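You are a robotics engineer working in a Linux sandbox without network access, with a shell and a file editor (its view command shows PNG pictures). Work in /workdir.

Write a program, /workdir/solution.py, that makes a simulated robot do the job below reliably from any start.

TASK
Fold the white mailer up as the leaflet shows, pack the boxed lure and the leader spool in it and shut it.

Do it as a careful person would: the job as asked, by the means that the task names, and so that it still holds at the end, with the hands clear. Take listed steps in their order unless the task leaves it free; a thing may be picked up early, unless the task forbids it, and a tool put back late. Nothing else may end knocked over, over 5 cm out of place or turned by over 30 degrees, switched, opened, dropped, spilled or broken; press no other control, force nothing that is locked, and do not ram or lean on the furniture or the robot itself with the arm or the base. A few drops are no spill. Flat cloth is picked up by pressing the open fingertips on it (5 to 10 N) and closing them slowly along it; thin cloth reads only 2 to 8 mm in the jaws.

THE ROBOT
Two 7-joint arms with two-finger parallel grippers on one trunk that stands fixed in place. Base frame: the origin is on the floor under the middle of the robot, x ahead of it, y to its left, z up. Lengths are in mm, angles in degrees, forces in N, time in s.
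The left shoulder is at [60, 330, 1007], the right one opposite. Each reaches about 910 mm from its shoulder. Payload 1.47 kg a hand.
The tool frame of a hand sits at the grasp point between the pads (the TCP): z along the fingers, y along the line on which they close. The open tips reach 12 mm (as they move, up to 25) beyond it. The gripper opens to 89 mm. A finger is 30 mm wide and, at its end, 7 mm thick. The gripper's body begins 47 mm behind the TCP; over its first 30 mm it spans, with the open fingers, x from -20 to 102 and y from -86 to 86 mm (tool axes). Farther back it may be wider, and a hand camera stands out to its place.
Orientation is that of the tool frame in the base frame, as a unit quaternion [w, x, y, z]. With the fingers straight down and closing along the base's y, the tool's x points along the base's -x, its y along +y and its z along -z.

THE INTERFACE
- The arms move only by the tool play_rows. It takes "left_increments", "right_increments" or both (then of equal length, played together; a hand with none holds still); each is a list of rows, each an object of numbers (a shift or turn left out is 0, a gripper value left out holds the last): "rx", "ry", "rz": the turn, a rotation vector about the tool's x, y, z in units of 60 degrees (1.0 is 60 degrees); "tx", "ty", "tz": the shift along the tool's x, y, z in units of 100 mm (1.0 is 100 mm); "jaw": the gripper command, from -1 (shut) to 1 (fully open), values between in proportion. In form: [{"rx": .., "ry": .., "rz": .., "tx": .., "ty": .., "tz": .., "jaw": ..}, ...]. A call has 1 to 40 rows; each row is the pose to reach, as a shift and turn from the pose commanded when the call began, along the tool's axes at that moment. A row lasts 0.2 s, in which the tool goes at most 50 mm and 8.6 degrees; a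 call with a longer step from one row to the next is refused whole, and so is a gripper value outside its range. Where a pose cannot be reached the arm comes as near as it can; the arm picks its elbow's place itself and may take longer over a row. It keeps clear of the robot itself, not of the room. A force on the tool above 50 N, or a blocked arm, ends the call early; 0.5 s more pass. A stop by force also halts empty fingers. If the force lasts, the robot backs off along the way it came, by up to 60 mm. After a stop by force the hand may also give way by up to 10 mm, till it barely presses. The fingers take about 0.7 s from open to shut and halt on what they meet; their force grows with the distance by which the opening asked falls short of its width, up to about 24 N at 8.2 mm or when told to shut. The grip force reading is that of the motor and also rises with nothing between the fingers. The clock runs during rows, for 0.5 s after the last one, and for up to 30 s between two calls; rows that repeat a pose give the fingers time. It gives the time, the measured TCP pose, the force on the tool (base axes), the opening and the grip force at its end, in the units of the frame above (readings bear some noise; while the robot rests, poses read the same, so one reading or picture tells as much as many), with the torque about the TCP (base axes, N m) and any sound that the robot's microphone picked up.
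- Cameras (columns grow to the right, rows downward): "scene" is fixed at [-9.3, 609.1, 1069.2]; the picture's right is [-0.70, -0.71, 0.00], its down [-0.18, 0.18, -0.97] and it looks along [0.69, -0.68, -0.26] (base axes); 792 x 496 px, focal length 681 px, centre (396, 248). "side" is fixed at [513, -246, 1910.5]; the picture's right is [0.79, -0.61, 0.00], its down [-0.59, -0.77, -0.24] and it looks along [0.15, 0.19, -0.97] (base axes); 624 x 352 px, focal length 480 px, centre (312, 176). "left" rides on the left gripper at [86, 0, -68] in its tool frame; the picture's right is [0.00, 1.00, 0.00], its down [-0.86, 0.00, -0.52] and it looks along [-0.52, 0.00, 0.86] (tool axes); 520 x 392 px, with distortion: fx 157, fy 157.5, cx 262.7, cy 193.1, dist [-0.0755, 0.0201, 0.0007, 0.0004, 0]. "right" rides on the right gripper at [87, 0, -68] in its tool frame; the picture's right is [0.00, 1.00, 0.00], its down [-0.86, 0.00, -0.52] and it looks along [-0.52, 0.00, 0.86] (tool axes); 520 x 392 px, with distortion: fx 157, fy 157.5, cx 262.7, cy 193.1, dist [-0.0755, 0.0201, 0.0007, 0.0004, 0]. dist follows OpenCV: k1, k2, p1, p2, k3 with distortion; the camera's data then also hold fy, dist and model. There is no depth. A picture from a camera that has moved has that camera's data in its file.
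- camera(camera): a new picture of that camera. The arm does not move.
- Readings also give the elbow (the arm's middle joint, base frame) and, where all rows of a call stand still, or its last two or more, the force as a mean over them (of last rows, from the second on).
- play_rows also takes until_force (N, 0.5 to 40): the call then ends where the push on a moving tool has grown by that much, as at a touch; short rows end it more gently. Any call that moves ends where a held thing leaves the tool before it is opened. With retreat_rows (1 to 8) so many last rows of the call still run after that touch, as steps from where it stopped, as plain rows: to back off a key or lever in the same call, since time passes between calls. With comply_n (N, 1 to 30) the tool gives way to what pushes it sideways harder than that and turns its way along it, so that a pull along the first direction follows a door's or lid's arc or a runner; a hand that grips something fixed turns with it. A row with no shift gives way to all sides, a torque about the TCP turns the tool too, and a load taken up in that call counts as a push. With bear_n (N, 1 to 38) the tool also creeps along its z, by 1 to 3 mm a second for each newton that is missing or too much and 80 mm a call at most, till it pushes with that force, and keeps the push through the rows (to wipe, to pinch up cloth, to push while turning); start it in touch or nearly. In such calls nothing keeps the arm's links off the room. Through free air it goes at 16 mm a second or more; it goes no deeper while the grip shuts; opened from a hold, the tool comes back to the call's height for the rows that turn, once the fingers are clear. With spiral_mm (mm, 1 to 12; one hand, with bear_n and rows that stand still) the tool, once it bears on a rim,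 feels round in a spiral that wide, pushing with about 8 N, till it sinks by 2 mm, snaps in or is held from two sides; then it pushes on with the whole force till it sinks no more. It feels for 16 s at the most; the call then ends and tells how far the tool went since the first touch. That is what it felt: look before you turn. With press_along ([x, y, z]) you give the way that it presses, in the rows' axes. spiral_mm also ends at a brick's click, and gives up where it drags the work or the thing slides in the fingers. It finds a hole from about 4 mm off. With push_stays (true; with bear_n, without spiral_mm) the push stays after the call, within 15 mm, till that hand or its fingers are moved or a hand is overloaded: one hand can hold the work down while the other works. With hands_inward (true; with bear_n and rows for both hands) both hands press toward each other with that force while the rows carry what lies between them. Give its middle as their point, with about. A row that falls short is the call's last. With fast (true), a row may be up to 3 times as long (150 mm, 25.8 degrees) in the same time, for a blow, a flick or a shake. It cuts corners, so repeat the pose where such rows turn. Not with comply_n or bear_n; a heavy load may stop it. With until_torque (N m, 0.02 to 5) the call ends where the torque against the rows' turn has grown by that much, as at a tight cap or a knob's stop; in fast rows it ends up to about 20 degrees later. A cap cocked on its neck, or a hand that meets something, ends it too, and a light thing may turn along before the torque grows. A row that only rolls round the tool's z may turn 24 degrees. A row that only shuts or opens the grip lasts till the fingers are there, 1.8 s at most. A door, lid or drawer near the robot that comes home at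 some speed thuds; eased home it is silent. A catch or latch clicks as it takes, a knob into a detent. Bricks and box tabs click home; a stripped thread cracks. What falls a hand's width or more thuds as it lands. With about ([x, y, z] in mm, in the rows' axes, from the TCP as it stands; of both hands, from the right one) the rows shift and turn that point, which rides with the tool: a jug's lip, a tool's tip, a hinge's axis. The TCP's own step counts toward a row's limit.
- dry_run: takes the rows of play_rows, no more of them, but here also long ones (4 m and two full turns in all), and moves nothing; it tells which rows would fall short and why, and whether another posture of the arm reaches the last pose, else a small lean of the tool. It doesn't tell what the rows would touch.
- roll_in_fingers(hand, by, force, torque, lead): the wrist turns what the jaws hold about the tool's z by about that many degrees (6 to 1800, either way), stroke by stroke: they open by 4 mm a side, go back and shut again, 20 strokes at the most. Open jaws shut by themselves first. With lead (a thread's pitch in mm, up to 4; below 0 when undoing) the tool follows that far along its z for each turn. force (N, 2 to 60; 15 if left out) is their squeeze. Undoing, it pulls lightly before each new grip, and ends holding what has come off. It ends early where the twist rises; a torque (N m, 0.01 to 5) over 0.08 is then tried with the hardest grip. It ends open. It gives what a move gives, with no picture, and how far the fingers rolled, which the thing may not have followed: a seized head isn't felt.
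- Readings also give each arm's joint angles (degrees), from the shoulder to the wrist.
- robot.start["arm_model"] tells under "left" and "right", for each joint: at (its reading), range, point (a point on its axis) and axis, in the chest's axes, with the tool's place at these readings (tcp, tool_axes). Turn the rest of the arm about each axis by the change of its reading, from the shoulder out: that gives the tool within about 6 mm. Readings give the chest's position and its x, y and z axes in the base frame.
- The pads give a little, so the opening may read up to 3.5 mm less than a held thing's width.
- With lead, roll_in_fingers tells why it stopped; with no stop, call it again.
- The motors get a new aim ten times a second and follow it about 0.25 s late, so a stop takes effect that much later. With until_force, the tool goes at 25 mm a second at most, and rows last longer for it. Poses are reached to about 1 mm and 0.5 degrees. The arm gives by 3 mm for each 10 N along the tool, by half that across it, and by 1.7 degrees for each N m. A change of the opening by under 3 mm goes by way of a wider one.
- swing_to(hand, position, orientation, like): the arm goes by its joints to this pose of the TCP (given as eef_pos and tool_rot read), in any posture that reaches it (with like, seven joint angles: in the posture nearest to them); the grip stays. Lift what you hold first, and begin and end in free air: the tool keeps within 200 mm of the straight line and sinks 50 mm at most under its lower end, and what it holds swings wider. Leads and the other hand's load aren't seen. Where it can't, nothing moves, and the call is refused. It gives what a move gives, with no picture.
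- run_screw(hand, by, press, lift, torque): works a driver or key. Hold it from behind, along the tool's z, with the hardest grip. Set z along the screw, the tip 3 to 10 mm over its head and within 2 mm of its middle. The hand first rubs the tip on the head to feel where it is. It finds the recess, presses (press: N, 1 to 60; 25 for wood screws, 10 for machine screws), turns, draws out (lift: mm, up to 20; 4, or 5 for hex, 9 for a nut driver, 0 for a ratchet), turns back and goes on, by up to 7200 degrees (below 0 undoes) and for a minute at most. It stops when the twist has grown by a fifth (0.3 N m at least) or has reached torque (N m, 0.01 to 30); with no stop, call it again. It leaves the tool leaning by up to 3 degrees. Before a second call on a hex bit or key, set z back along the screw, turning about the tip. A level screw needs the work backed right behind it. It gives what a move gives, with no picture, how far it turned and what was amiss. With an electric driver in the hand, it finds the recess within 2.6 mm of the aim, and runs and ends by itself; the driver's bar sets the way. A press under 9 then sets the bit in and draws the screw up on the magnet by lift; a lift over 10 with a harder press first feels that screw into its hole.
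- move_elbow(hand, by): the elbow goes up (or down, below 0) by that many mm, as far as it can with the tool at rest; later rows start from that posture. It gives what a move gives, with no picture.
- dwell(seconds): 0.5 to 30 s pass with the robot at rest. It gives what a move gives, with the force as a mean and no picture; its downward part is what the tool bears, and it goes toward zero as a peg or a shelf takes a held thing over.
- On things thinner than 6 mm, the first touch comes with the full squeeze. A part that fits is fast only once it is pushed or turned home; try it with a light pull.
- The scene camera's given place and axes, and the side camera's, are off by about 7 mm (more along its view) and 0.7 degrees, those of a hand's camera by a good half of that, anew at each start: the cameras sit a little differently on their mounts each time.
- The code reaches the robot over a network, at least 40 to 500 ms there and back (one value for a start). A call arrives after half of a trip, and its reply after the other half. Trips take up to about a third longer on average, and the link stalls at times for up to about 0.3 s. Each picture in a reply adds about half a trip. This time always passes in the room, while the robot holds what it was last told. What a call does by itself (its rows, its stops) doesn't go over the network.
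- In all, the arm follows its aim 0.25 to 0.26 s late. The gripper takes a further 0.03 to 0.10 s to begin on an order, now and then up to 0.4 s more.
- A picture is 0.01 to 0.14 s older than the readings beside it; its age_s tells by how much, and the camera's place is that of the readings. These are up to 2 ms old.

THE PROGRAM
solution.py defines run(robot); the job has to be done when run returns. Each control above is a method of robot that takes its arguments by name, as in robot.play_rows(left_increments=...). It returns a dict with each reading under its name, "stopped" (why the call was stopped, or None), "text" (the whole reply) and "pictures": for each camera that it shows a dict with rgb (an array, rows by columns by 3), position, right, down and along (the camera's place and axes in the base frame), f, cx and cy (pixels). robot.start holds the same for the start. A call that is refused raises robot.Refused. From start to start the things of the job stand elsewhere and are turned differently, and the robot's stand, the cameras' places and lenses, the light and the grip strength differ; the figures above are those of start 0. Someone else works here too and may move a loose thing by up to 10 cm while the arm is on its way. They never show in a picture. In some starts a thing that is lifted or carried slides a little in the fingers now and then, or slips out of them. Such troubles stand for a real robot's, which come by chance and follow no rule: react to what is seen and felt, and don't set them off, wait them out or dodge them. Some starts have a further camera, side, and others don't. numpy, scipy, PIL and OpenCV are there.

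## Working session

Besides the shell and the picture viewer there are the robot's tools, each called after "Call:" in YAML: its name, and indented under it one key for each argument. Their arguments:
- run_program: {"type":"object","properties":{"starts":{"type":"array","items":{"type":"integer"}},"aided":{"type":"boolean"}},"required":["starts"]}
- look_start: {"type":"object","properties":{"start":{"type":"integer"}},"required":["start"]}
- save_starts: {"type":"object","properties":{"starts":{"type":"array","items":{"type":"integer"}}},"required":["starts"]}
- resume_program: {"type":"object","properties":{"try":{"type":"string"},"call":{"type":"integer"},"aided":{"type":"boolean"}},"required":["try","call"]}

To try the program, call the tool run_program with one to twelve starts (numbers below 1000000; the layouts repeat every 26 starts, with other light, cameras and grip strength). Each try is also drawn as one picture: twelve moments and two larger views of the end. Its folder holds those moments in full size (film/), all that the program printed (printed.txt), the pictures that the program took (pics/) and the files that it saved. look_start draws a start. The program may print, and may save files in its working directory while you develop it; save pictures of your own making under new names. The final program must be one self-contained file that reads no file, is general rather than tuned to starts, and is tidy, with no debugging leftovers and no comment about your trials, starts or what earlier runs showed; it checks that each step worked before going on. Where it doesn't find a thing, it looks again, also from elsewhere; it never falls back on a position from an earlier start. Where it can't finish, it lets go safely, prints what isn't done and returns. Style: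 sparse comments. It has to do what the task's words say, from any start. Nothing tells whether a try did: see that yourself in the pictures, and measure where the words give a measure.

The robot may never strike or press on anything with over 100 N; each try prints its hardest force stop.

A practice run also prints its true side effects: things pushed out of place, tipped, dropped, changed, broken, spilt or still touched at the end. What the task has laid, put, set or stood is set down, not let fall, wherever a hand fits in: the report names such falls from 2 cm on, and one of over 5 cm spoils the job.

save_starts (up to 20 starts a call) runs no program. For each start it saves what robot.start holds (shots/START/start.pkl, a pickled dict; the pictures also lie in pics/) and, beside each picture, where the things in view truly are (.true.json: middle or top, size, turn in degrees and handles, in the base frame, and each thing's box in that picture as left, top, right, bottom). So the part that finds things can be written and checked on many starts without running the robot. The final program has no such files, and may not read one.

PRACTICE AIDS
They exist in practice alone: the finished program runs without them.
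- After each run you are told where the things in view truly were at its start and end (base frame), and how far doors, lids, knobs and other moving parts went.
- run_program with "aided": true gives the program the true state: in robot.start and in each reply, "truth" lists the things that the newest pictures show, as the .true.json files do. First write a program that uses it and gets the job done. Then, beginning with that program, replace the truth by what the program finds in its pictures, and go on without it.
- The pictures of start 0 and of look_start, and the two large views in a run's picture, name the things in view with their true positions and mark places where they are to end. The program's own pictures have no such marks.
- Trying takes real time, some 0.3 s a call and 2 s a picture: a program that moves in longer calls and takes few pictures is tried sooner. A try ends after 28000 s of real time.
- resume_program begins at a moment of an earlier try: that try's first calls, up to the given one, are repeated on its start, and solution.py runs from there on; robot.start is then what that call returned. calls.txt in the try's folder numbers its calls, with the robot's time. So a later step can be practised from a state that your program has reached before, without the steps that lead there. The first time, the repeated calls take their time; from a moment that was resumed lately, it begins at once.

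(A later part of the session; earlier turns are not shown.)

```bash
cd /workdir; ls runs | tail -15; grep "^X" runs/063_*/log.txt | cut -c1-260
```

```text
062_start269
062_start270
062_start271
063_start260
063_start261
063_start262
063_start263
063_start264
063_start265
063_start266
063_start267
063_start268
063_start269
063_start270
063_start271
runs/063_start260/log.txt:X == 0 right 1 (0,0,0)
runs/063_start260/log.txt:X in w31 g1 fz2 o90 t94 i60 c0
runs/063_start260/log.txt:X 30 w30 g1 fz1 o90 t96 i63 c0
runs/063_start260/log.txt:X 26 w27 g3 fz-1 o89 t94 i68 c0
runs/063_start260/log.txt:X 22 w24 g5 fz-1 o89 t85 i80 c0
runs/063_start260/log.txt:X ABORT free
runs/063_start260/log.txt:X out w56 g0 fz0 o51 t54 i41 c0
runs/063_start260/log.txt:X RESUME w89 g0 fz0 o51 t54 i41 c0
runs/063_start260/log.txt:X == 0 right 2 (0,0,0)
runs/063_start260/log.txt:X in w44 g17 fz14 o89 t90 i73 c0
runs/063_start260/log.txt:X 30 w48 g15 fz12 o89 t91 i72 c0
runs/063_start260/log.txt:X 26 w48 g14 fz10 o89 t91 i72 c0
runs/063_start260/log.txt:X 22 w48 g15 fz7 o89 t91 i72 c0
runs/063_start260/log.txt:X 18 w48 g15 fz6 o89 t91 i73 c0
runs/063_start260/log.txt:X 14 w48 g15 fz4 o89 t91 i73 c0
runs/063_start260/log.txt:X 9 w48 g15 fz4 o89 t91 i73 c0
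runs/063_start260/log.txt:X 0 w48 g15 fz3 o89 t90 i73 c0
runs/063_start260/log.txt:X 36 w48 g15 fz5 o89 t90 i73 c0
runs/063_start260/log.txt:X 30 w49 g15 fz12 o89 t90 i73 c0
runs/063_start260/log.txt:X 26 w49 g15 fz9 o89 t90 i73 c0
runs/063_start260/log.txt:X 22 w49 g15 fz7 o89 t90 i74 c0
runs/063_start260/log.txt:X 18 w48 g15 fz5 o89 t90 i74 c0
runs/063_start260/log.txt:X 14 w48 g16 fz4 o89 t90 i74 c0
runs/063_start260/log.txt:X 9 w48 g15 fz3 o89 t90 i74 c0
runs/063_start260/log.txt:X 0 w48 g15 fz3 o89 t90 i74 c0
runs/063_start260/log.txt:X 36 w48 g15 fz3 o89 t90 i74 c0
runs/063_start260/log.txt:X 30 w48 g15 fz11 o89 t90 i74 c0
runs/063_start260/log.txt:X 26 w48 g15 fz9 o89 t90 i74 c0
runs/063_start260/log.txt:X 22 w48 g15 fz7 o89 t90 i74 c0
runs/063_start260/log.txt:X 18 w48 g15 fz6 o89 t89 i75 c0
runs/063_start260/log.txt:X 14 w48 g15 fz4 o89 t89 i75 c0
runs/063_start260/log.txt:X 9 w48 g15 fz3 o89 t89 i75 c0
runs/063_start260/log.txt:X 0 w48 g16 fz3 o89 t89 i75 c0
runs/063_start260/log.txt:X 36 w48 g15 fz3 o89 t89 i75 c0
runs/063_start260/log.txt:X out w55 g0 fz-1 o58 t54 i42 c0
runs/063_start260/log.txt:X RESUME w89 g0 fz0 o49 t54 i41 c0
runs/063_start260/log.txt:X == 0 right 3 (0,0,0)
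runs/063_start260/log.txt:X in w52 g22 fz40 o84 t39 i79 c0
runs/063_start260/log.txt:X 30 w76 g19 fz19 o84 t35 i84 c0
runs/063_start260/log.txt:X 26 w65 g8 fz9 o78 t35 i87 c0
runs/063_start260/log.txt:X 22 w58 g7 fz6 o79 t38 i85 c0
runs/063_start260/log.txt:X 18 w49 g9 fz6 o83 t45 i86 c0
runs/063_start260/log.txt:X 14 w47 g9 fz5 o84 t46 i87 c0
runs/063_start260/log.txt:X 9 w45 g9 fz5 o84 t47 i86 c0
runs/063_start260/log.txt:X 0 w45 g8 fz5 o84 t48 i86 c0
runs/063_start260/log.txt:X 36 w46 g9 fz7 o90 t63 i68 c0
runs/063_start260/log.txt:X 30 w46 g8 fz9 o89 t68 i67 c0
runs/063_start260/log.txt:X 26 w45 g8 fz6 o88 t69 i67 c0
runs/063_start260/log.txt:X 22 w45 g10 fz3 o86 t71 i69 c0
runs/063_start260/log.txt:X 18 w44 g10 fz1 o86 t71 i69 c0
runs/063_start260/log.txt:X 14 w44 g10 fz-0 o86 t71 i69 c0
runs/063_start260/log.txt:X 9 w44 g10 fz-1 o86 t71 i69 c0
runs/063_start260/log.txt:X 0 w44 g10 fz-1 o86 t70 i69 c0
runs/063_start260/log.txt:X 36 w44 g10 fz-0 o89 t68 i68 c0
runs/063_start260/log.txt:X 30 w44 g10 fz9 o89 t69 i68 c0
runs/063_start260/log.txt:X 26 w44 g9 fz6 o88 t73 i66 c0
runs/063_start260/log.txt:X 22 w44 g8 fz4 o87 t74 i66 c0
runs/063_start260/log.txt:X 18 w44 g9 fz2 o86 t74 i66 c0
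runs/063_start260/log.txt:X 14 w44 g9 fz1 o86 t74 i66 c0
runs/063_start260/log.txt:X 9 w44 g9 fz-0 o86 t74 i66 c0
runs/063_start260/log.txt:X 0 w44 g9 fz1 o86 t72 i66 c0
runs/063_start260/log.txt:X 36 w43 g10 fz2 o90 t72 i64 c0
runs/063_start260/log.txt:X out w54 g0 fz-0 o51 t54 i49 c0
runs/063_start260/log.txt:X RESUME w89 g0 fz1 o51 t54 i49 c0
runs/063_start260/log.txt:X == 0 right 4 (0,0,0)
runs/063_start260/log.txt:X in w46 g25 fz15 o24 t154 i-34 c0
runs/063_start260/log.txt:X 30 w40 g21 fz11 o0 t159 i-26 c0
runs/063_start260/log.txt:X 26 w40 g20 fz9 o-0 t159 i-26 c0
runs/063_start260/log.txt:X 22 w40 g20 fz5 o-0 t159 i-26 c0
runs/063_start260/log.txt:X 18 w39 g22 fz4 o-0 t159 i-28 c0
runs/063_start260/log.txt:X 14 w36 g20 fz4 o-0 t159 i-30 c0
runs/063_start260/log.txt:X 9 w36 g20 fz2 o-0 t158 i-30 c0
runs/063_start260/log.txt:X 0 w36 g24 fz2 o-0 t160 i-32 c0
runs/063_start260/log.txt:X 36 w36 g1 fz2 o0 t150 i20 c0
runs/063_start260/log.txt:X 30 w31 g1 fz4 o0 t148 i30 c0
runs/063_start260/log.txt:X 26 w26 g0 fz1 o0 t148 i30 c0
runs/063_start260/log.txt:X 22 w22 g0 fz0 o1 t144 i34 c0
runs/063_start260/log.txt:X 18 w18 g1 fz0 o0 t141 i38 c0
runs/063_start260/log.txt:X 14 w14 g1 fz-1 o-0 t137 i42 c0
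runs/063_start260/log.txt:X 9 w10 g2 fz-1 o-1 t128 i52 c0
runs/063_start260/log.txt:X 0 w3 g22 fz0 o-2 t104 i77 c0
runs/063_start260/log.txt:X 4 w4 g5 fz5 o-0 t104 i77 c0
runs/063_start260/log.txt:X 4 w4 g5 fz10 o0 t104 i76 c0
runs/063_start260/log.txt:X 4 w4 g22 fz16 o0 t104 i80 c0
runs/063_start260/log.txt:X out w0 g20 fz-1 o8 t118 i64 c0
runs/063_start261/log.txt:X == 1 right 1 (0,0,-3)
runs/063_start261/log.txt:X in w32 g2 fz3 o90 t93 i60 c0
runs/063_start261/log.txt:X 30 w30 g14 fz6 o90 t97 i62 c0
runs/063_start261/log.txt:X 26 w28 g8 fz1 o89 t95 i66 c0
runs/063_start261/log.txt:X 22 w25 g7 fz-1 o89 t87 i78 c0
runs/063_start261/log.txt:X 18 w20 g4 fz-3 o89 t78 i92 c0
runs/063_start261/log.txt:X 14 w16 g7 fz-3 o89 t72 i101 c0
runs/063_start261/log.txt:X 9 w10 g4 fz-3 o90 t74 i106 c0
runs/063_start261/log.txt:X 0 w9 g21 fz-4 o90 t75 i105 c0
runs/063_start261/log.txt:X 4 w10 g13 fz3 o90 t75 i105 c0
runs/063_start261/log.txt:X 4 w10 g14 fz12 o90 t76 i104 c0
runs/063_start261/log.txt:X 4 w10 g13 fz17 o90 t80 i100 c2
runs/063_start261/log.txt:X out w35 g0 fz-1 o90 t80 i99 c2
runs/063_start261/log.txt:X == 1 left 1 (0,0,0)
runs/063_start261/log.txt:X in w30 g2 fz2 o89 t96 i60 c2
runs/063_start261/log.txt:X 30 w31 g1 fz1 o89 t96 i63 c0
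runs/063_start261/log.txt:X 26 w27 g4 fz-0 o89 t95 i66 c0
runs/063_start261/log.txt:X 22 w23 g2 fz-0 o89 t85 i82 c0
runs/063_start261/log.txt:X ABORT free
runs/063_start261/log.txt:X out w60 g11 fz-9 o50 t26 i94 c0
runs/063_start262/log.txt:X == 2 right 1 (0,0,0)
runs/063_start262/log.txt:X in w30 g2 fz3 o90 t98 i55 c0
runs/063_start262/log.txt:X 30 w31 g2 fz3 o90 t98 i59 c0
runs/063_start262/log.txt:X 26 w28 g4 fz0 o89 t98 i63 c0
runs/063_start262/log.txt:X 22 w24 g9 fz-2 o89 t89 i76 c0
runs/063_start262/log.txt:X 18 w18 g0 fz-0 o90 t70 i106 c0
runs/063_start262/log.txt:X 14 w14 g0 fz0 o90 t70 i106 c0
runs/063_start262/log.txt:X ABORT free
runs/063_start262/log.txt:X out w55 g0 fz-1 o51 t46 i61 c0
runs/063_start262/log.txt:X RESUME w88 g0 fz0 o51 t46 i61 c0
runs/063_start262/log.txt:X == 2 right 2 (0,0,0)
runs/063_start262/log.txt:X in w41 g27 fz21 o23 t155 i-34 c0
runs/063_start262/log.txt:X 30 w34 g14 fz15 o-0 t160 i-2 c0
runs/063_start262/log.txt:X 26 w32 g18 fz14 o-0 t160 i-2 c0
runs/063_start262/log.txt:X 22 w28 g19 fz15 o-2 t160 i-2 c0
runs/063_start262/log.txt:X 18 w25 g26 fz13 o-3 t160 i-2 c0
runs/063_start262/log.txt:X 14 w25 g25 fz12 o-3 t160 i-2 c0
runs/063_start262/log.txt:X 9 w25 g24 fz11 o-3 t160 i-2 c0
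runs/063_start262/log.txt:X 0 w24 g24 fz11 o-3 t160 i-2 c0
runs/063_start262/log.txt:X 36 w36 g0 fz2 o0 t147 i25 c0
runs/063_start262/log.txt:X 30 w29 g1 fz3 o0 t144 i35 c0
runs/063_start262/log.txt:X 26 w26 g0 fz1 o0 t143 i35 c0
runs/063_start262/log.txt:X 22 w22 g0 fz-0 o1 t143 i36 c0
runs/063_start262/log.txt:X 18 w18 g0 fz-0 o1 t142 i36 c0
runs/063_start262/log.txt:X 14 w15 g1 fz-0 o0 t139 i40 c0
runs/063_start262/log.txt:X 9 w9 g1 fz-0 o-1 t124 i56 c0
runs/063_start262/log.txt:X 0 w3 g25 fz0 o-1 t105 i76 c0
runs/063_start262/log.txt:X 4 w4 g6 fz5 o0 t106 i75 c0
runs/063_start262/log.txt:X 4 w4 g7 fz10 o0 t108 i73 c0
runs/063_start262/log.txt:X 4 w4 g6 fz14 o0 t110 i73 c0
runs/063_start262/log.txt:X out w0 g22 fz-0 o6 t121 i60 c0
runs/063_start262/log.txt:X RESUME w89 g0 fz0 o6 t121 i59 c0
runs/063_start262/log.txt:X == 2 right 3 (0,0,0)
runs/063_start262/log.txt:X in w31 g0 fz0 o6 t121 i58 c0
runs/063_start262/log.txt:X 30 w30 g1 fz1 o4 t125 i57 c0
runs/063_start262/log.txt:X 26 w26 g0 fz0 o6 t125 i57 c0
runs/063_start262/log.txt:X 22 w22 g0 fz-0 o6 t125 i57 c0
runs/063_start262/log.txt:X 18 w19 g0 fz-0 o6 t125 i57 c0
runs/063_start262/log.txt:X 14 w14 g0 fz0 o6 t125 i57 c0
runs/063_start262/log.txt:X 9 w8 g1 fz-1 o-0 t118 i64 c0
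runs/063_start262/log.txt:X 0 w3 g25 fz-0 o-1 t104 i79 c0
runs/063_start262/log.txt:X 4 w4 g6 fz6 o0 t107 i76 c0
runs/063_start262/log.txt:X 4 w4 g6 fz7 o0 t111 i72 c0
runs/063_start262/log.txt:X 4 w4 g6 fz18 o0 t111 i72 c0
runs/063_start262/log.txt:X out w0 g20 fz0 o6 t120 i62 c0
runs/063_start262/log.txt:X RESUME w89 g0 fz-0 o6 t120 i62 c0
runs/063_start262/log.txt:X == 2 right 4 (0,0,0)
runs/063_start262/log.txt:X in w31 g0 fz-0 o6 t120 i60 c0
runs/063_start262/log.txt:X 30 w31 g0 fz1 o5 t122 i60 c0
runs/063_start262/log.txt:X 26 w26 g0 fz0 o6 t122 i60 c0
runs/063_start262/log.txt:X 22 w22 g0 fz-0 o6 t122 i60 c0
runs/063_start262/log.txt:X 18 w18 g0 fz0 o6 t122 i60 c0
runs/063_start262/log.txt:X 14 w14 g0 fz-0 o6 t122 i60 c0
runs/063_start262/log.txt:X 9 w9 g1 fz-0 o1 t117 i65 c0
runs/063_start262/log.txt:X 0 w3 g24 fz0 o-0 t103 i80 c0
runs/063_start262/log.txt:X 4 w4 g7 fz6 o0 t107 i76 c0
runs/063_start262/log.txt:X 4 w4 g6 fz7 o0 t109 i74 c0
runs/063_start262/log.txt:X 4 w4 g6 fz18 o0 t109 i74 c0
runs/063_start262/log.txt:X out w0 g22 fz-0 o6 t118 i64 c0
runs/063_start264/log.txt:X == 4 right 1 (0,0,0)
runs/063_start264/log.txt:X in w31 g1 fz3 o90 t94 i60 c0
runs/063_start264/log.txt:X 30 w31 g1 fz2 o90 t97 i62 c0
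runs/063_start264/log.txt:X 26 w30 g1 fz-0 o89 t85 i75 c0
runs/063_start264/log.txt:X 22 w24 g5 fz-1 o89 t86 i79 c0
runs/063_start264/log.txt:X 18 w20 g7 fz-3 o89 t79 i90 c0
runs/063_start264/log.txt:X ABORT fail
runs/063_start264/log.txt:X out w20 g7 fz-3 o89 t79 i90 c0
runs/063_start264/log.txt:X RESUME w89 g0 fz-0 o50 t54 i46 c0
runs/063_start264/log.txt:X == 4 right 2 (0,0,0)
runs/063_start264/log.txt:X in w31 g1 fz0 o89 t82 i72 c0
runs/063_start264/log.txt:X 30 w31 g1 fz1 o89 t87 i72 c0
runs/063_start264/log.txt:X 26 w26 g1 fz-1 o89 t87 i77 c0
runs/063_start264/log.txt:X 22 w23 g4 fz-3 o89 t84 i83 c0
runs/063_start264/log.txt:X 18 w19 g5 fz-3 o89 t77 i92 c0
runs/063_start264/log.txt:X 14 w16 g6 fz-3 o89 t72 i101 c0
runs/063_start264/log.txt:X 9 w10 g4 fz-3 o90 t72 i108 c0
runs/063_start264/log.txt:X 0 w9 g28 fz-4 o90 t72 i108 c0
runs/063_start264/log.txt:X 4 w9 g18 fz4 o90 t73 i108 c0
runs/063_start264/log.txt:X 4 w9 g17 fz14 o90 t73 i107 c0
runs/063_start264/log.txt:X 4 w10 g18 fz20 o90 t80 i100 c2
runs/063_start264/log.txt:X out w35 g0 fz-0 o90 t80 i99 c2
runs/063_start264/log.txt:X == 4 left 1 (0,0,0)
runs/063_start264/log.txt:X in w31 g1 fz2 o90 t91 i64 c2
runs/063_start264/log.txt:X 30 w30 g0 fz2 o90 t92 i68 c0
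runs/063_start264/log.txt:X 26 w26 g1 fz1 o89 t91 i72 c0
runs/063_start264/log.txt:X 22 w23 g6 fz-3 o89 t85 i82 c0
runs/063_start264/log.txt:X 18 w19 g3 fz-3 o89 t77 i93 c0
runs/063_start264/log.txt:X 14 w16 g6 fz-3 o89 t72 i101 c0
runs/063_start264/log.txt:X 9 w10 g1 fz0 o90 t77 i104 c0
runs/063_start264/log.txt:X 0 w9 g26 fz0 o90 t77 i103 c0
runs/063_start264/log.txt:X 4 w9 g18 fz10 o90 t77 i103 c0
runs/063_start264/log.txt:X 4 w9 g17 fz19 o90 t80 i100 c2
runs/063_start264/log.txt:X 4 w9 g16 fz19 o90 t80 i100 c2
runs/063_start264/log.txt:X out w35 g0 fz0 o90 t80 i99 c2
runs/063_start265/log.txt:X == 5 right 1 (0,0,0)
runs/063_start265/log.txt:X in w32 g1 fz2 o90 t93 i61 c0
runs/063_start265/log.txt:X 30 w31 g2 fz0 o89 t91 i69 c0
runs/063_start265/log.txt:X 26 w27 g4 fz-1 o89 t92 i71 c0
runs/063_start265/log.txt:X 22 w24 g5 fz-4 o89 t84 i82 c0
runs/063_start265/log.txt:X 18 w19 g2 fz-3 o89 t76 i94 c0
runs/063_start265/log.txt:X 14 w16 g6 fz-4 o89 t72 i102 c0
runs/063_start265/log.txt:X 9 w10 g5 fz-4 o90 t70 i110 c0
runs/063_start265/log.txt:X 0 w9 g23 fz-6 o90 t70 i110 c0
runs/063_start265/log.txt:X 4 w9 g14 fz1 o90 t70 i110 c0
runs/063_start265/log.txt:X 4 w9 g14 fz8 o90 t71 i109 c0
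runs/063_start265/log.txt:X 4 w9 g14 fz16 o90 t76 i104 c0
runs/063_start265/log.txt:X out w0 g19 fz-1 o90 t81 i98 c2
runs/063_start265/log.txt:X == 5 left 1 (0,0,0)
runs/063_start265/log.txt:X in w32 g1 fz1 o90 t91 i64 c2
runs/063_start265/log.txt:X 30 w30 g0 fz1 o90 t92 i69 c0
runs/063_start265/log.txt:X 26 w26 g2 fz-1 o89 t91 i72 c0
runs/063_start265/log.txt:X 22 w21 g0 fz0 o89 t80 i88 c0
runs/063_start265/log.txt:X 18 w20 g3 fz-0 o89 t78 i91 c0
runs/063_start265/log.txt:X ABORT fail
runs/063_start265/log.txt:X out w20 g3 fz-0 o89 t78 i91 c0
runs/063_start265/log.txt:X RESUME w89 g0 fz-0 o50 t53 i49 c0
runs/063_start265/log.txt:X == 5 left 2 (0,0,0)
runs/063_start265/log.txt:X in w68 g19 fz30 o84 t7 i108 c0
runs/063_start265/log.txt:X 30 w65 g7 fz7 o79 t27 i93 c0
runs/063_start265/log.txt:X 26 w60 g7 fz5 o78 t29 i91 c0
runs/063_start265/log.txt:X 22 w54 g6 fz5 o79 t30 i91 c0
runs/063_start265/log.txt:X 18 w53 g8 fz4 o79 t30 i91 c0
runs/063_start265/log.txt:X 14 w52 g6 fz2 o78 t31 i91 c0
runs/063_start265/log.txt:X 9 w51 g8 fz2 o78 t30 i92 c0
runs/063_start265/log.txt:X 0 w51 g8 fz3 o78 t30 i93 c0
runs/063_start265/log.txt:X 36 w45 g8 fz3 o89 t56 i108 c0
runs/063_start265/log.txt:X 30 w46 g8 fz7 o89 t62 i107 c0
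runs/063_start265/log.txt:X 26 w46 g8 fz4 o89 t62 i107 c0
runs/063_start265/log.txt:X 22 w46 g8 fz2 o89 t62 i107 c0
runs/063_start265/log.txt:X 18 w46 g8 fz0 o89 t62 i107 c0
runs/063_start265/log.txt:X 14 w46 g8 fz0 o89 t62 i107 c0
runs/063_start265/log.txt:X 9 w46 g9 fz-0 o89 t62 i107 c0
runs/063_start265/log.txt:X 0 w46 g8 fz0 o89 t62 i107 c0
runs/063_start265/log.txt:X 36 w46 g8 fz1 o89 t62 i107 c0
runs/063_start265/log.txt:X 30 w46 g8 fz8 o89 t64 i107 c0
runs/063_start265/log.txt:X 26 w46 g8 fz4 o89 t64 i107 c0
runs/063_start265/log.txt:X 22 w46 g8 fz1 o89 t64 i107 c0
runs/063_start265/log.txt:X 18 w46 g8 fz-0 o89 t64 i107 c0
runs/063_start265/log.txt:X 14 w46 g8 fz-0 o89 t64 i107 c0
runs/063_start265/log.txt:X 9 w46 g8 fz0 o89 t64 i107 c0
runs/063_start265/log.txt:X 0 w46 g9 fz0 o89 t64 i107 c0
runs/063_start265/log.txt:X 36 w45 g8 fz0 o89 t64 i107 c0
runs/063_start265/log.txt:X out w54 g0 fz-0 o53 t34 i63 c0
runs/063_start265/log.txt:X RESUME w89 g0 fz0 o53 t34 i62 c0
runs/063_start265/log.txt:X == 5 left 3 (0,0,0)
runs/063_start265/log.txt:X in w47 g13 fz9 o86 t28 i109 c0
runs/063_start265/log.txt:X 30 w48 g10 fz7 o86 t29 i108 c0
runs/063_start265/log.txt:X 26 w47 g10 fz5 o86 t29 i108 c0
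runs/063_start265/log.txt:X 22 w45 g9 fz3 o86 t30 i108 c0
runs/063_start265/log.txt:X 18 w45 g10 fz2 o86 t30 i108 c0
runs/063_start265/log.txt:X 14 w44 g9 fz1 o86 t30 i108 c0
runs/063_start265/log.txt:X 9 w44 g10 fz1 o86 t30 i108 c0
runs/063_start265/log.txt:X 0 w44 g10 fz0 o86 t30 i108 c0
runs/063_start265/log.txt:X 36 w44 g10 fz1 o89 t31 i106 c0
runs/063_start265/log.txt:X 30 w44 g9 fz9 o87 t41 i104 c0
< truncated lines 277-319 >
...5 c0
runs/063_start265/log.txt:X out w55 g0 fz-0 o51 t34 i64 c0
runs/063_start266/log.txt:X == 6 right 1 (0,0,0)
runs/063_start266/log.txt:X in w31 g1 fz2 o90 t96 i58 c0
runs/063_start266/log.txt:X 30 w30 g0 fz1 o90 t98 i61 c0
runs/063_start266/log.txt:X 26 w28 g6 fz0 o89 t96 i65 c0
runs/063_start266/log.txt:X 22 w24 g6 fz-1 o89 t85 i81 c0
runs/063_start266/log.txt:X ABORT free
runs/063_start266/log.txt:X out w54 g0 fz0 o51 t54 i43 c0
runs/063_start266/log.txt:X RESUME w89 g0 fz0 o51 t54 i43 c0
runs/063_start266/log.txt:X == 6 right 2 (0,0,0)
runs/063_start266/log.txt:X in w43 g19 fz15 o90 t91 i72 c0
runs/063_start266/log.txt:X 30 w47 g17 fz12 o89 t92 i71 c0
runs/063_start266/log.txt:X 26 w47 g17 fz11 o89 t92 i71 c0
runs/063_start266/log.txt:X 22 w47 g16 fz8 o89 t92 i71 c0
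runs/063_start266/log.txt:X 18 w47 g16 fz6 o89 t92 i71 c0
runs/063_start266/log.txt:X 14 w47 g17 fz4 o89 t92 i71 c0
runs/063_start266/log.txt:X 9 w47 g16 fz3 o89 t92 i71 c0
runs/063_start266/log.txt:X 0 w47 g17 fz3 o89 t92 i71 c0
runs/063_start266/log.txt:X 36 w47 g17 fz4 o89 t92 i72 c0
runs/063_start266/log.txt:X 30 w47 g16 fz11 o89 t92 i72 c0
runs/063_start266/log.txt:X 26 w47 g16 fz9 o89 t92 i72 c0
runs/063_start266/log.txt:X 22 w47 g17 fz6 o89 t92 i72 c0
runs/063_start266/log.txt:X 18 w47 g16 fz4 o89 t92 i72 c0
runs/063_start266/log.txt:X 14 w47 g16 fz4 o89 t91 i72 c0
runs/063_start266/log.txt:X 9 w47 g16 fz2 o89 t91 i72 c0
runs/063_start266/log.txt:X 0 w47 g17 fz2 o89 t91 i72 c0
runs/063_start266/log.txt:X 36 w47 g16 fz1 o89 t91 i72 c0
runs/063_start266/log.txt:X 30 w47 g16 fz7 o89 t91 i72 c0
runs/063_start266/log.txt:X 26 w47 g17 fz6 o89 t91 i72 c0
runs/063_start266/log.txt:X 22 w47 g16 fz4 o89 t91 i72 c0
runs/063_start266/log.txt:X 18 w47 g16 fz2 o89 t91 i72 c0
runs/063_start266/log.txt:X 14 w47 g17 fz2 o89 t91 i72 c0
runs/063_start266/log.txt:X 9 w47 g17 fz1 o89 t91 i72 c0
runs/063_start266/log.txt:X 0 w47 g17 fz1 o89 t91 i72 c0
runs/063_start266/log.txt:X 36 w47 g16 fz0 o89 t91 i72 c0
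runs/063_start266/log.txt:X out w55 g0 fz-1 o52 t56 i43 c0
runs/063_start266/log.txt:X RESUME w89 g0 fz-0 o49 t55 i43 c0
runs/063_start266/log.txt:X == 6 right 3 (0,0,0)
runs/063_start266/log.txt:X in w51 g19 fz18 o91 t93 i68 c0
runs/063_start266/log.txt:X 30 w58 g17 fz14 o91 t92 i68 c0
runs/063_start266/log.txt:X 26 w58 g17 fz11 o90 t91 i70 c0
runs/063_start266/log.txt:X 22 w56 g16 fz8 o90 t85 i78 c0
runs/063_start266/log.txt:X 18 w52 g17 fz7 o90 t77 i91 c0
runs/063_start266/log.txt:X 14 w50 g14 fz5 o90 t72 i98 c0
runs/063_start266/log.txt:X 9 w49 g11 fz4 o90 t71 i102 c0
runs/063_start266/log.txt:X 0 w44 g12 fz6 o90 t69 i110 c0
runs/063_start266/log.txt:X 36 w44 g12 fz3 o90 t69 i110 c0
runs/063_start266/log.txt:X 30 w44 g10 fz3 o90 t69 i110 c0
runs/063_start266/log.txt:X 26 w44 g13 fz3 o90 t70 i110 c0
runs/063_start266/log.txt:X 22 w43 g12 fz0 o90 t71 i109 c0
runs/063_start266/log.txt:X 18 w43 g12 fz0 o90 t71 i109 c0
runs/063_start266/log.txt:X 14 w43 g13 fz-0 o90 t71 i109 c0
runs/063_start266/log.txt:X 9 w43 g13 fz0 o90 t71 i109 c0
runs/063_start266/log.txt:X 0 w43 g12 fz0 o90 t71 i110 c0
runs/063_start266/log.txt:X 36 w43 g13 fz-0 o90 t71 i109 c0
runs/063_start266/log.txt:X 30 w43 g13 fz5 o90 t72 i108 c0
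runs/063_start266/log.txt:X 26 w44 g13 fz3 o90 t72 i108 c0
runs/063_start266/log.txt:X 22 w44 g13 fz1 o90 t72 i108 c0
runs/063_start266/log.txt:X 18 w43 g13 fz-0 o90 t72 i108 c0
runs/063_start266/log.txt:X 14 w43 g13 fz0 o90 t72 i108 c0
runs/063_start266/log.txt:X 9 w43 g13 fz-0 o90 t72 i108 c0
runs/063_start266/log.txt:X 0 w43 g12 fz0 o90 t72 i108 c0
runs/063_start266/log.txt:X 36 w44 g13 fz0 o90 t73 i107 c0
runs/063_start266/log.txt:X out w55 g0 fz-0 o90 t80 i99 c2
runs/063_start266/log.txt:X == 6 left 1 (0,0,3)
runs/063_start266/log.txt:X in w31 g2 fz2 o90 t91 i63 c2
runs/063_start266/log.txt:X 30 w31 g2 fz3 o90 t92 i65 c0
runs/063_start266/log.txt:X 26 w25 g5 fz3 o89 t92 i71 c0
runs/063_start266/log.txt:X 22 w23 g5 fz-3 o89 t86 i79 c0
runs/063_start266/log.txt:X 18 w20 g8 fz-3 o89 t80 i88 c0
runs/063_start266/log.txt:X 14 w15 g5 fz-5 o89 t72 i101 c0
runs/063_start266/log.txt:X 9 w10 g3 fz-4 o90 t72 i108 c0
runs/063_start266/log.txt:X 0 w9 g27 fz-4 o90 t73 i107 c0
runs/063_start266/log.txt:X 4 w9 g17 fz5 o90 t73 i107 c0
runs/063_start266/log.txt:X 4 w9 g17 fz16 o90 t74 i106 c0
runs/063_start266/log.txt:X 4 w10 g18 fz23 o90 t80 i100 c2
runs/063_start266/log.txt:X out w35 g0 fz0 o90 t80 i99 c2
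runs/063_start267/log.txt:X == 7 right 1 (0,0,3)
runs/063_start267/log.txt:X in w29 g2 fz2 o90 t98 i58 c0
runs/063_start267/log.txt:X 30 w31 g1 fz3 o90 t99 i58 c0
runs/063_start267/log.txt:X 26 w28 g4 fz0 o89 t98 i62 c0
runs/063_start267/log.txt:X 22 w26 g10 fz-2 o89 t93 i69 c0
runs/063_start267/log.txt:X 18 w22 g9 fz-4 o89 t82 i85 c0
runs/063_start267/log.txt:X 14 w18 g9 fz-4 o89 t76 i95 c0
runs/063_start267/log.txt:X 9 w11 g7 fz-4 o90 t70 i108 c0
runs/063_start267/log.txt:X 0 w9 g19 fz-4 o90 t70 i110 c0
runs/063_start267/log.txt:X 4 w9 g19 fz4 o90 t70 i110 c0
runs/063_start267/log.txt:X 4 w9 g19 fz12 o90 t71 i109 c0
runs/063_start267/log.txt:X 4 w9 g19 fz20 o90 t76 i104 c0
runs/063_start267/log.txt:X out w0 g22 fz-1 o90 t80 i99 c2
runs/063_start267/log.txt:X == 7 left 1 (0,0,0)
runs/063_start267/log.txt:X in w31 g0 fz2 o90 t91 i65 c2
runs/063_start267/log.txt:X 30 w31 g0 fz2 o89 t92 i67 c0
runs/063_start267/log.txt:X 26 w26 g2 fz-0 o89 t92 i71 c0
runs/063_start267/log.txt:X 22 w24 g5 fz-1 o89 t86 i80 c0
runs/063_start267/log.txt:X ABORT free
runs/063_start267/log.txt:X out w55 g0 fz-1 o89 t53 i42 c0
runs/063_start267/log.txt:X RESUME w89 g0 fz0 o89 t53 i42 c0
runs/063_start267/log.txt:X == 7 left 2 (0,0,0)
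runs/063_start267/log.txt:X in w32 g3 fz4 o90 t85 i67 c0
runs/063_start267/log.txt:X 30 w31 g3 fz-1 o89 t77 i83 c0
runs/063_start267/log.txt:X 26 w27 g2 fz0 o89 t79 i85 c0
runs/063_start267/log.txt:X 22 w24 g2 fz-1 o89 t83 i84 c0
runs/063_start267/log.txt:X 18 w22 g6 fz-4 o89 t79 i90 c0
runs/063_start267/log.txt:X 14 w16 g7 fz-4 o89 t72 i101 c0
runs/063_start267/log.txt:X 9 w10 g14 fz-4 o90 t70 i110 c0
runs/063_start267/log.txt:X 0 w10 g25 fz-4 o90 t76 i104 c0
runs/063_start267/log.txt:X 4 w10 g14 fz1 o90 t76 i104 c0
runs/063_start267/log.txt:X 4 w10 g14 fz12 o90 t77 i104 c0
runs/063_start267/log.txt:X 4 w10 g14 fz17 o90 t80 i100 c2
runs/063_start267/log.txt:X out w35 g0 fz-1 o90 t80 i99 c2
runs/063_start268/log.txt:X == 8 right 1 (0,0,0)
runs/063_start268/log.txt:X in w34 g0 fz2 o90 t94 i59 c0
runs/063_start268/log.txt:X 30 w28 g2 fz2 o89 t97 i63 c0
runs/063_start268/log.txt:X 26 w28 g8 fz0 o89 t96 i65 c0
runs/063_start268/log.txt:X 22 w23 g5 fz-1 o89 t85 i81 c0
runs/063_start268/log.txt:X 18 w20 g9 fz-3 o89 t79 i90 c0
runs/063_start268/log.txt:X 14 w14 g0 fz0 o90 t80 i99 c2
runs/063_start268/log.txt:X ABORT free
runs/063_start268/log.txt:X out w55 g0 fz-1 o90 t81 i98 c2
runs/063_start268/log.txt:X RESUME w88 g0 fz-0 o90 t81 i98 c2
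runs/063_start268/log.txt:X == 8 right 2 (0,0,0)
runs/063_start268/log.txt:X in w31 g0 fz-0 o90 t82 i98 c2
runs/063_start268/log.txt:X 30 w31 g1 fz0 o90 t82 i98 c0
runs/063_start268/log.txt:X 26 w26 g0 fz-1 o90 t82 i98 c0
runs/063_start268/log.txt:X 22 w22 g0 fz0 o90 t82 i98 c0
runs/063_start268/log.txt:X 18 w18 g0 fz0 o90 t82 i98 c0
runs/063_start268/log.txt:X 14 w14 g0 fz0 o90 t82 i98 c0
runs/063_start268/log.txt:X 9 w10 g3 fz-0 o90 t83 i98 c0
runs/063_start268/log.txt:X 0 w9 g28 fz0 o90 t83 i98 c0
runs/063_start268/log.txt:X 4 w10 g18 fz8 o90 t83 i98 c0
runs/063_start268/log.txt:X 4 w10 g18 fz19 o90 t83 i98 c0
runs/063_start268/log.txt:X 4 w10 g18 fz23 o90 t83 i98 c0
runs/063_start268/log.txt:X out w0 g23 fz1 o90 t83 i96 c0
runs/063_start268/log.txt:X RESUME w89 g0 fz0 o90 t83 i96 c0
runs/063_start268/log.txt:X == 8 right 3 (0,0,0)
runs/063_start268/log.txt:X in w32 g2 fz2 o90 t83 i96 c0
runs/063_start268/log.txt:X 30 w30 g1 fz0 o90 t83 i96 c0
runs/063_start268/log.txt:X 26 w26 g2 fz0 o90 t83 i96 c0
runs/063_start268/log.txt:X 22 w22 g1 fz-1 o90 t83 i96 c0
runs/063_start268/log.txt:X 18 w18 g1 fz-1 o90 t84 i96 c0
runs/063_start268/log.txt:X 14 w14 g1 fz-1 o90 t84 i96 c0
runs/063_start268/log.txt:X 9 w9 g10 fz0 o90 t85 i96 c0
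runs/063_start268/log.txt:X 0 w9 g28 fz0 o90 t85 i95 c0
runs/063_start268/log.txt:X 4 w10 g18 fz10 o90 t85 i95 c0
runs/063_start268/log.txt:X 4 w10 g17 fz20 o90 t85 i95 c0
runs/063_start268/log.txt:X 4 w10 g18 fz24 o90 t85 i95 c0
runs/063_start268/log.txt:X out w0 g23 fz-1 o90 t85 i94 c0
runs/063_start268/log.txt:X RESUME w89 g0 fz-1 o90 t85 i94 c0
runs/063_start268/log.txt:X == 8 right 4 (0,0,0)
runs/063_start268/log.txt:X in w31 g1 fz-0 o90 t86 i94 c0
runs/063_start268/log.txt:X 30 w31 g0 fz0 o90 t86 i94 c0
runs/063_start268/log.txt:X 26 w26 g0 fz-0 o90 t86 i94 c0
runs/063_start268/log.txt:X 22 w22 g0 fz-1 o90 t86 i94 c0
runs/063_start268/log.txt:X 18 w18 g0 fz-0 o90 t86 i94 c0
runs/063_start268/log.txt:X 14 w14 g0 fz-0 o90 t86 i94 c0
runs/063_start268/log.txt:X 9 w10 g4 fz-2 o90 t86 i94 c0
runs/063_start268/log.txt:X 0 w9 g28 fz-0 o90 t86 i94 c0
runs/063_start268/log.txt:X 4 w10 g18 fz6 o90 t86 i94 c0
runs/063_start268/log.txt:X 4 w10 g18 fz16 o90 t86 i94 c0
runs/063_start268/log.txt:X 4 w10 g18 fz23 o90 t86 i94 c0
runs/063_start268/log.txt:X out w0 g22 fz-0 o90 t86 i93 c0
runs/063_start269/log.txt:X == 9 right 1 (0,3,-3)
runs/063_start269/log.txt:X in w31 g1 fz3 o90 t94 i60 c0
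runs/063_start269/log.txt:X 30 w30 g0 fz4 o90 t97 i63 c0
runs/063_start269/log.txt:X 26 w28 g5 fz2 o89 t96 i65 c0
runs/063_start269/log.txt:X 22 w24 g5 fz1 o89 t85 i81 c0
runs/063_start269/log.txt:X 18 w20 g7 fz-1 o89 t78 i92 c0
runs/063_start269/log.txt:X 14 w15 g3 fz-2 o90 t71 i103 c0
runs/063_start269/log.txt:X 9 w22 g1 fz-2 o90 t77 i102 c0
runs/063_start269/log.txt:X 0 w9 g28 fz0 o90 t79 i101 c0
runs/063_start269/log.txt:X 4 w9 g17 fz10 o90 t79 i101 c0
runs/063_start269/log.txt:X 4 w10 g17 fz20 o90 t80 i100 c2
runs/063_start269/log.txt:X 4 w10 g16 fz24 o90 t80 i100 c2
runs/063_start269/log.txt:X out w35 g0 fz-1 o90 t80 i99 c2
runs/063_start269/log.txt:X == 9 left 1 (0,0,0)
runs/063_start269/log.txt:X in w32 g1 fz3 o90 t92 i62 c2
runs/063_start269/log.txt:X 30 w31 g1 fz3 o90 t93 i66 c0
runs/063_start269/log.txt:X 26 w27 g3 fz-2 o89 t93 i70 c0
runs/063_start269/log.txt:X 22 w24 g6 fz-4 o89 t86 i80 c0
runs/063_start269/log.txt:X 18 w20 g7 fz-4 o89 t78 i91 c0
runs/063_start269/log.txt:X 14 w16 g7 fz-4 o89 t73 i100 c0
runs/063_start269/log.txt:X ABORT free
runs/063_start269/log.txt:X out w55 g0 fz1 o90 t53 i51 c0
runs/063_start269/log.txt:X RESUME w88 g0 fz1 o90 t53 i51 c0
runs/063_start269/log.txt:X == 9 left 2 (0,0,0)
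runs/063_start269/log.txt:X in w48 g27 fz45 o86 t1 i113 c0
runs/063_start269/log.txt:X out w47 g21 fz3 o87 t-1 i115 c0
runs/063_start269/log.txt:X RESUME w89 g0 fz-0 o51 t28 i63 c0
runs/063_start269/log.txt:X RESUME w88 g0 fz0 o51 t28 i63 c0
runs/063_start270/log.txt:X == 10 right 1 (0,0,0)
runs/063_start270/log.txt:X in w32 g2 fz4 o90 t94 i59 c0
runs/063_start270/log.txt:X 30 w30 g1 fz0 o89 t98 i61 c0
runs/063_start270/log.txt:X 26 w28 g6 fz-2 o89 t97 i64 c0
runs/063_start270/log.txt:X 22 w26 g8 fz-3 o89 t91 i72 c0
runs/063_start270/log.txt:X 18 w21 g7 fz-4 o89 t82 i86 c0
runs/063_start270/log.txt:X ABORT fail
runs/063_start270/log.txt:X out w21 g7 fz-4 o89 t82 i86 c0
runs/063_start270/log.txt:X RESUME w89 g0 fz-0 o50 t56 i43 c0
runs/063_start270/log.txt:X RESUME w89 g0 fz0 o50 t55 i48 c0
runs/063_start270/log.txt:X == 10 right 2 (0,0,0)
runs/063_start270/log.txt:X in w44 g27 fz16 o24 t154 i-34 c0
runs/063_start270/log.txt:X 30 w41 g24 fz15 o1 t160 i-26 c0
runs/063_start270/log.txt:X 26 w40 g23 fz10 o0 t160 i-26 c0
runs/063_start270/log.txt:X 22 w40 g27 fz7 o-0 t160 i-27 c0
runs/063_start270/log.txt:X 18 w39 g24 fz4 o-0 t160 i-28 c0
runs/063_start270/log.txt:X 14 w38 g22 fz2 o-0 t160 i-29 c0
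runs/063_start270/log.txt:X 9 w35 g26 fz3 o-0 t162 i-34 c0
runs/063_start270/log.txt:X 0 w35 g26 fz2 o-0 t162 i-34 c0
runs/063_start270/log.txt:X 36 w36 g1 fz2 o0 t149 i21 c0
runs/063_start270/log.txt:X 30 w30 g0 fz3 o0 t148 i30 c0
runs/063_start270/log.txt:X 26 w26 g0 fz1 o1 t147 i31 c0
runs/063_start270/log.txt:X 22 w22 g0 fz-0 o1 t144 i34 c0
runs/063_start270/log.txt:X 18 w18 g1 fz-0 o1 t140 i38 c0
runs/063_start270/log.txt:X 14 w14 g1 fz-0 o-0 t137 i41 c0
runs/063_start270/log.txt:X 9 w10 g2 fz-1 o-0 t129 i50 c0
runs/063_start270/log.txt:X 0 w3 g25 fz0 o-1 t105 i75 c0
runs/063_start270/log.txt:X 4 w4 g4 fz6 o0 t110 i70 c0
runs/063_start270/log.txt:X 4 w4 g4 fz7 o0 t110 i72 c0
runs/063_start270/log.txt:X 4 w4 g25 fz14 o0 t105 i78 c0
runs/063_start270/log.txt:X out w0 g21 fz-1 o8 t121 i60 c0
runs/063_start270/log.txt:X RESUME w88 g0 fz1 o8 t121 i60 c0
runs/063_start270/log.txt:X == 10 right 3 (0,0,0)
runs/063_start270/log.txt:X in w30 g0 fz-0 o8 t121 i59 c0
runs/063_start270/log.txt:X 30 w30 g0 fz1 o8 t123 i59 c0
runs/063_start270/log.txt:X 26 w26 g0 fz-0 o8 t123 i59 c0
runs/063_start270/log.txt:X 22 w22 g0 fz-0 o8 t123 i59 c0
runs/063_start270/log.txt:X 18 w18 g0 fz-0 o8 t123 i59 c0
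runs/063_start270/log.txt:X 14 w14 g0 fz-0 o8 t123 i59 c0
runs/063_start270/log.txt:X 9 w10 g1 fz-1 o1 t118 i64 c0
runs/063_start270/log.txt:X 0 w3 g26 fz-0 o-1 t102 i80 c0
runs/063_start270/log.txt:X 4 w4 g3 fz1 o-0 t104 i77 c0
runs/063_start270/log.txt:X 4 w4 g1 fz8 o0 t105 i78 c0
runs/063_start270/log.txt:X 4 w4 g1 fz19 o0 t106 i77 c0
runs/063_start270/log.txt:X out w0 g23 fz-0 o8 t120 i61 c0
runs/063_start271/log.txt:X == 11 right 1 (0,-3,-3)
runs/063_start271/log.txt:X in w31 g1 fz2 o90 t93 i61 c0
runs/063_start271/log.txt:X 30 w31 g3 fz0 o89 t91 i69 c0
runs/063_start271/log.txt:X 26 w28 g4 fz-2 o89 t91 i72 c0
runs/063_start271/log.txt:X 22 w24 g7 fz-3 o89 t85 i81 c0
runs/063_start271/log.txt:X 18 w21 g7 fz-3 o89 t78 i91 c0
runs/063_start271/log.txt:X 14 w16 g8 fz-3 o89 t72 i102 c0
runs/063_start271/log.txt:X 9 w11 g4 fz-2 o90 t69 i109 c0
runs/063_start271/log.txt:X 0 w9 g28 fz-4 o90 t71 i109 c0
runs/063_start271/log.txt:X 4 w10 g14 fz-0 o90 t72 i108 c0
runs/063_start271/log.txt:X 4 w10 g14 fz8 o90 t72 i108 c0
runs/063_start271/log.txt:X 4 w10 g14 fz18 o90 t77 i104 c0
runs/063_start271/log.txt:X out w0 g23 fz-0 o90 t84 i95 c2
runs/063_start271/log.txt:X == 11 left 1 (0,0,0)
runs/063_start271/log.txt:X in w32 g2 fz3 o89 t96 i57 c2
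runs/063_start271/log.txt:X 30 w31 g1 fz3 o90 t98 i61 c0
runs/063_start271/log.txt:X 26 w28 g6 fz-1 o89 t96 i65 c0
runs/063_start271/log.txt:X 22 w25 g8 fz-3 o89 t88 i77 c0
runs/063_start271/log.txt:X 18 w20 g7 fz-4 o89 t80 i88 c0
runs/063_start271/log.txt:X ABORT fail
runs/063_start271/log.txt:X out w20 g7 fz-4 o89 t80 i88 c0
runs/063_start271/log.txt:X RESUME w89 g0 fz0 o50 t55 i46 c0
runs/063_start271/log.txt:X == 11 left 2 (0,0,0)
runs/063_start271/log.txt:X in w47 g25 fz42 o86 t2 i114 c0
runs/063_start271/log.txt:X out w45 g19 fz4 o87 t-0 i116 c0
runs/063_start271/log.txt:X RESUME w89 g0 fz-0 o51 t30 i63 c0
runs/063_start271/log.txt:X RESUME w89 g0 fz-0 o51 t30 i63 c0
```

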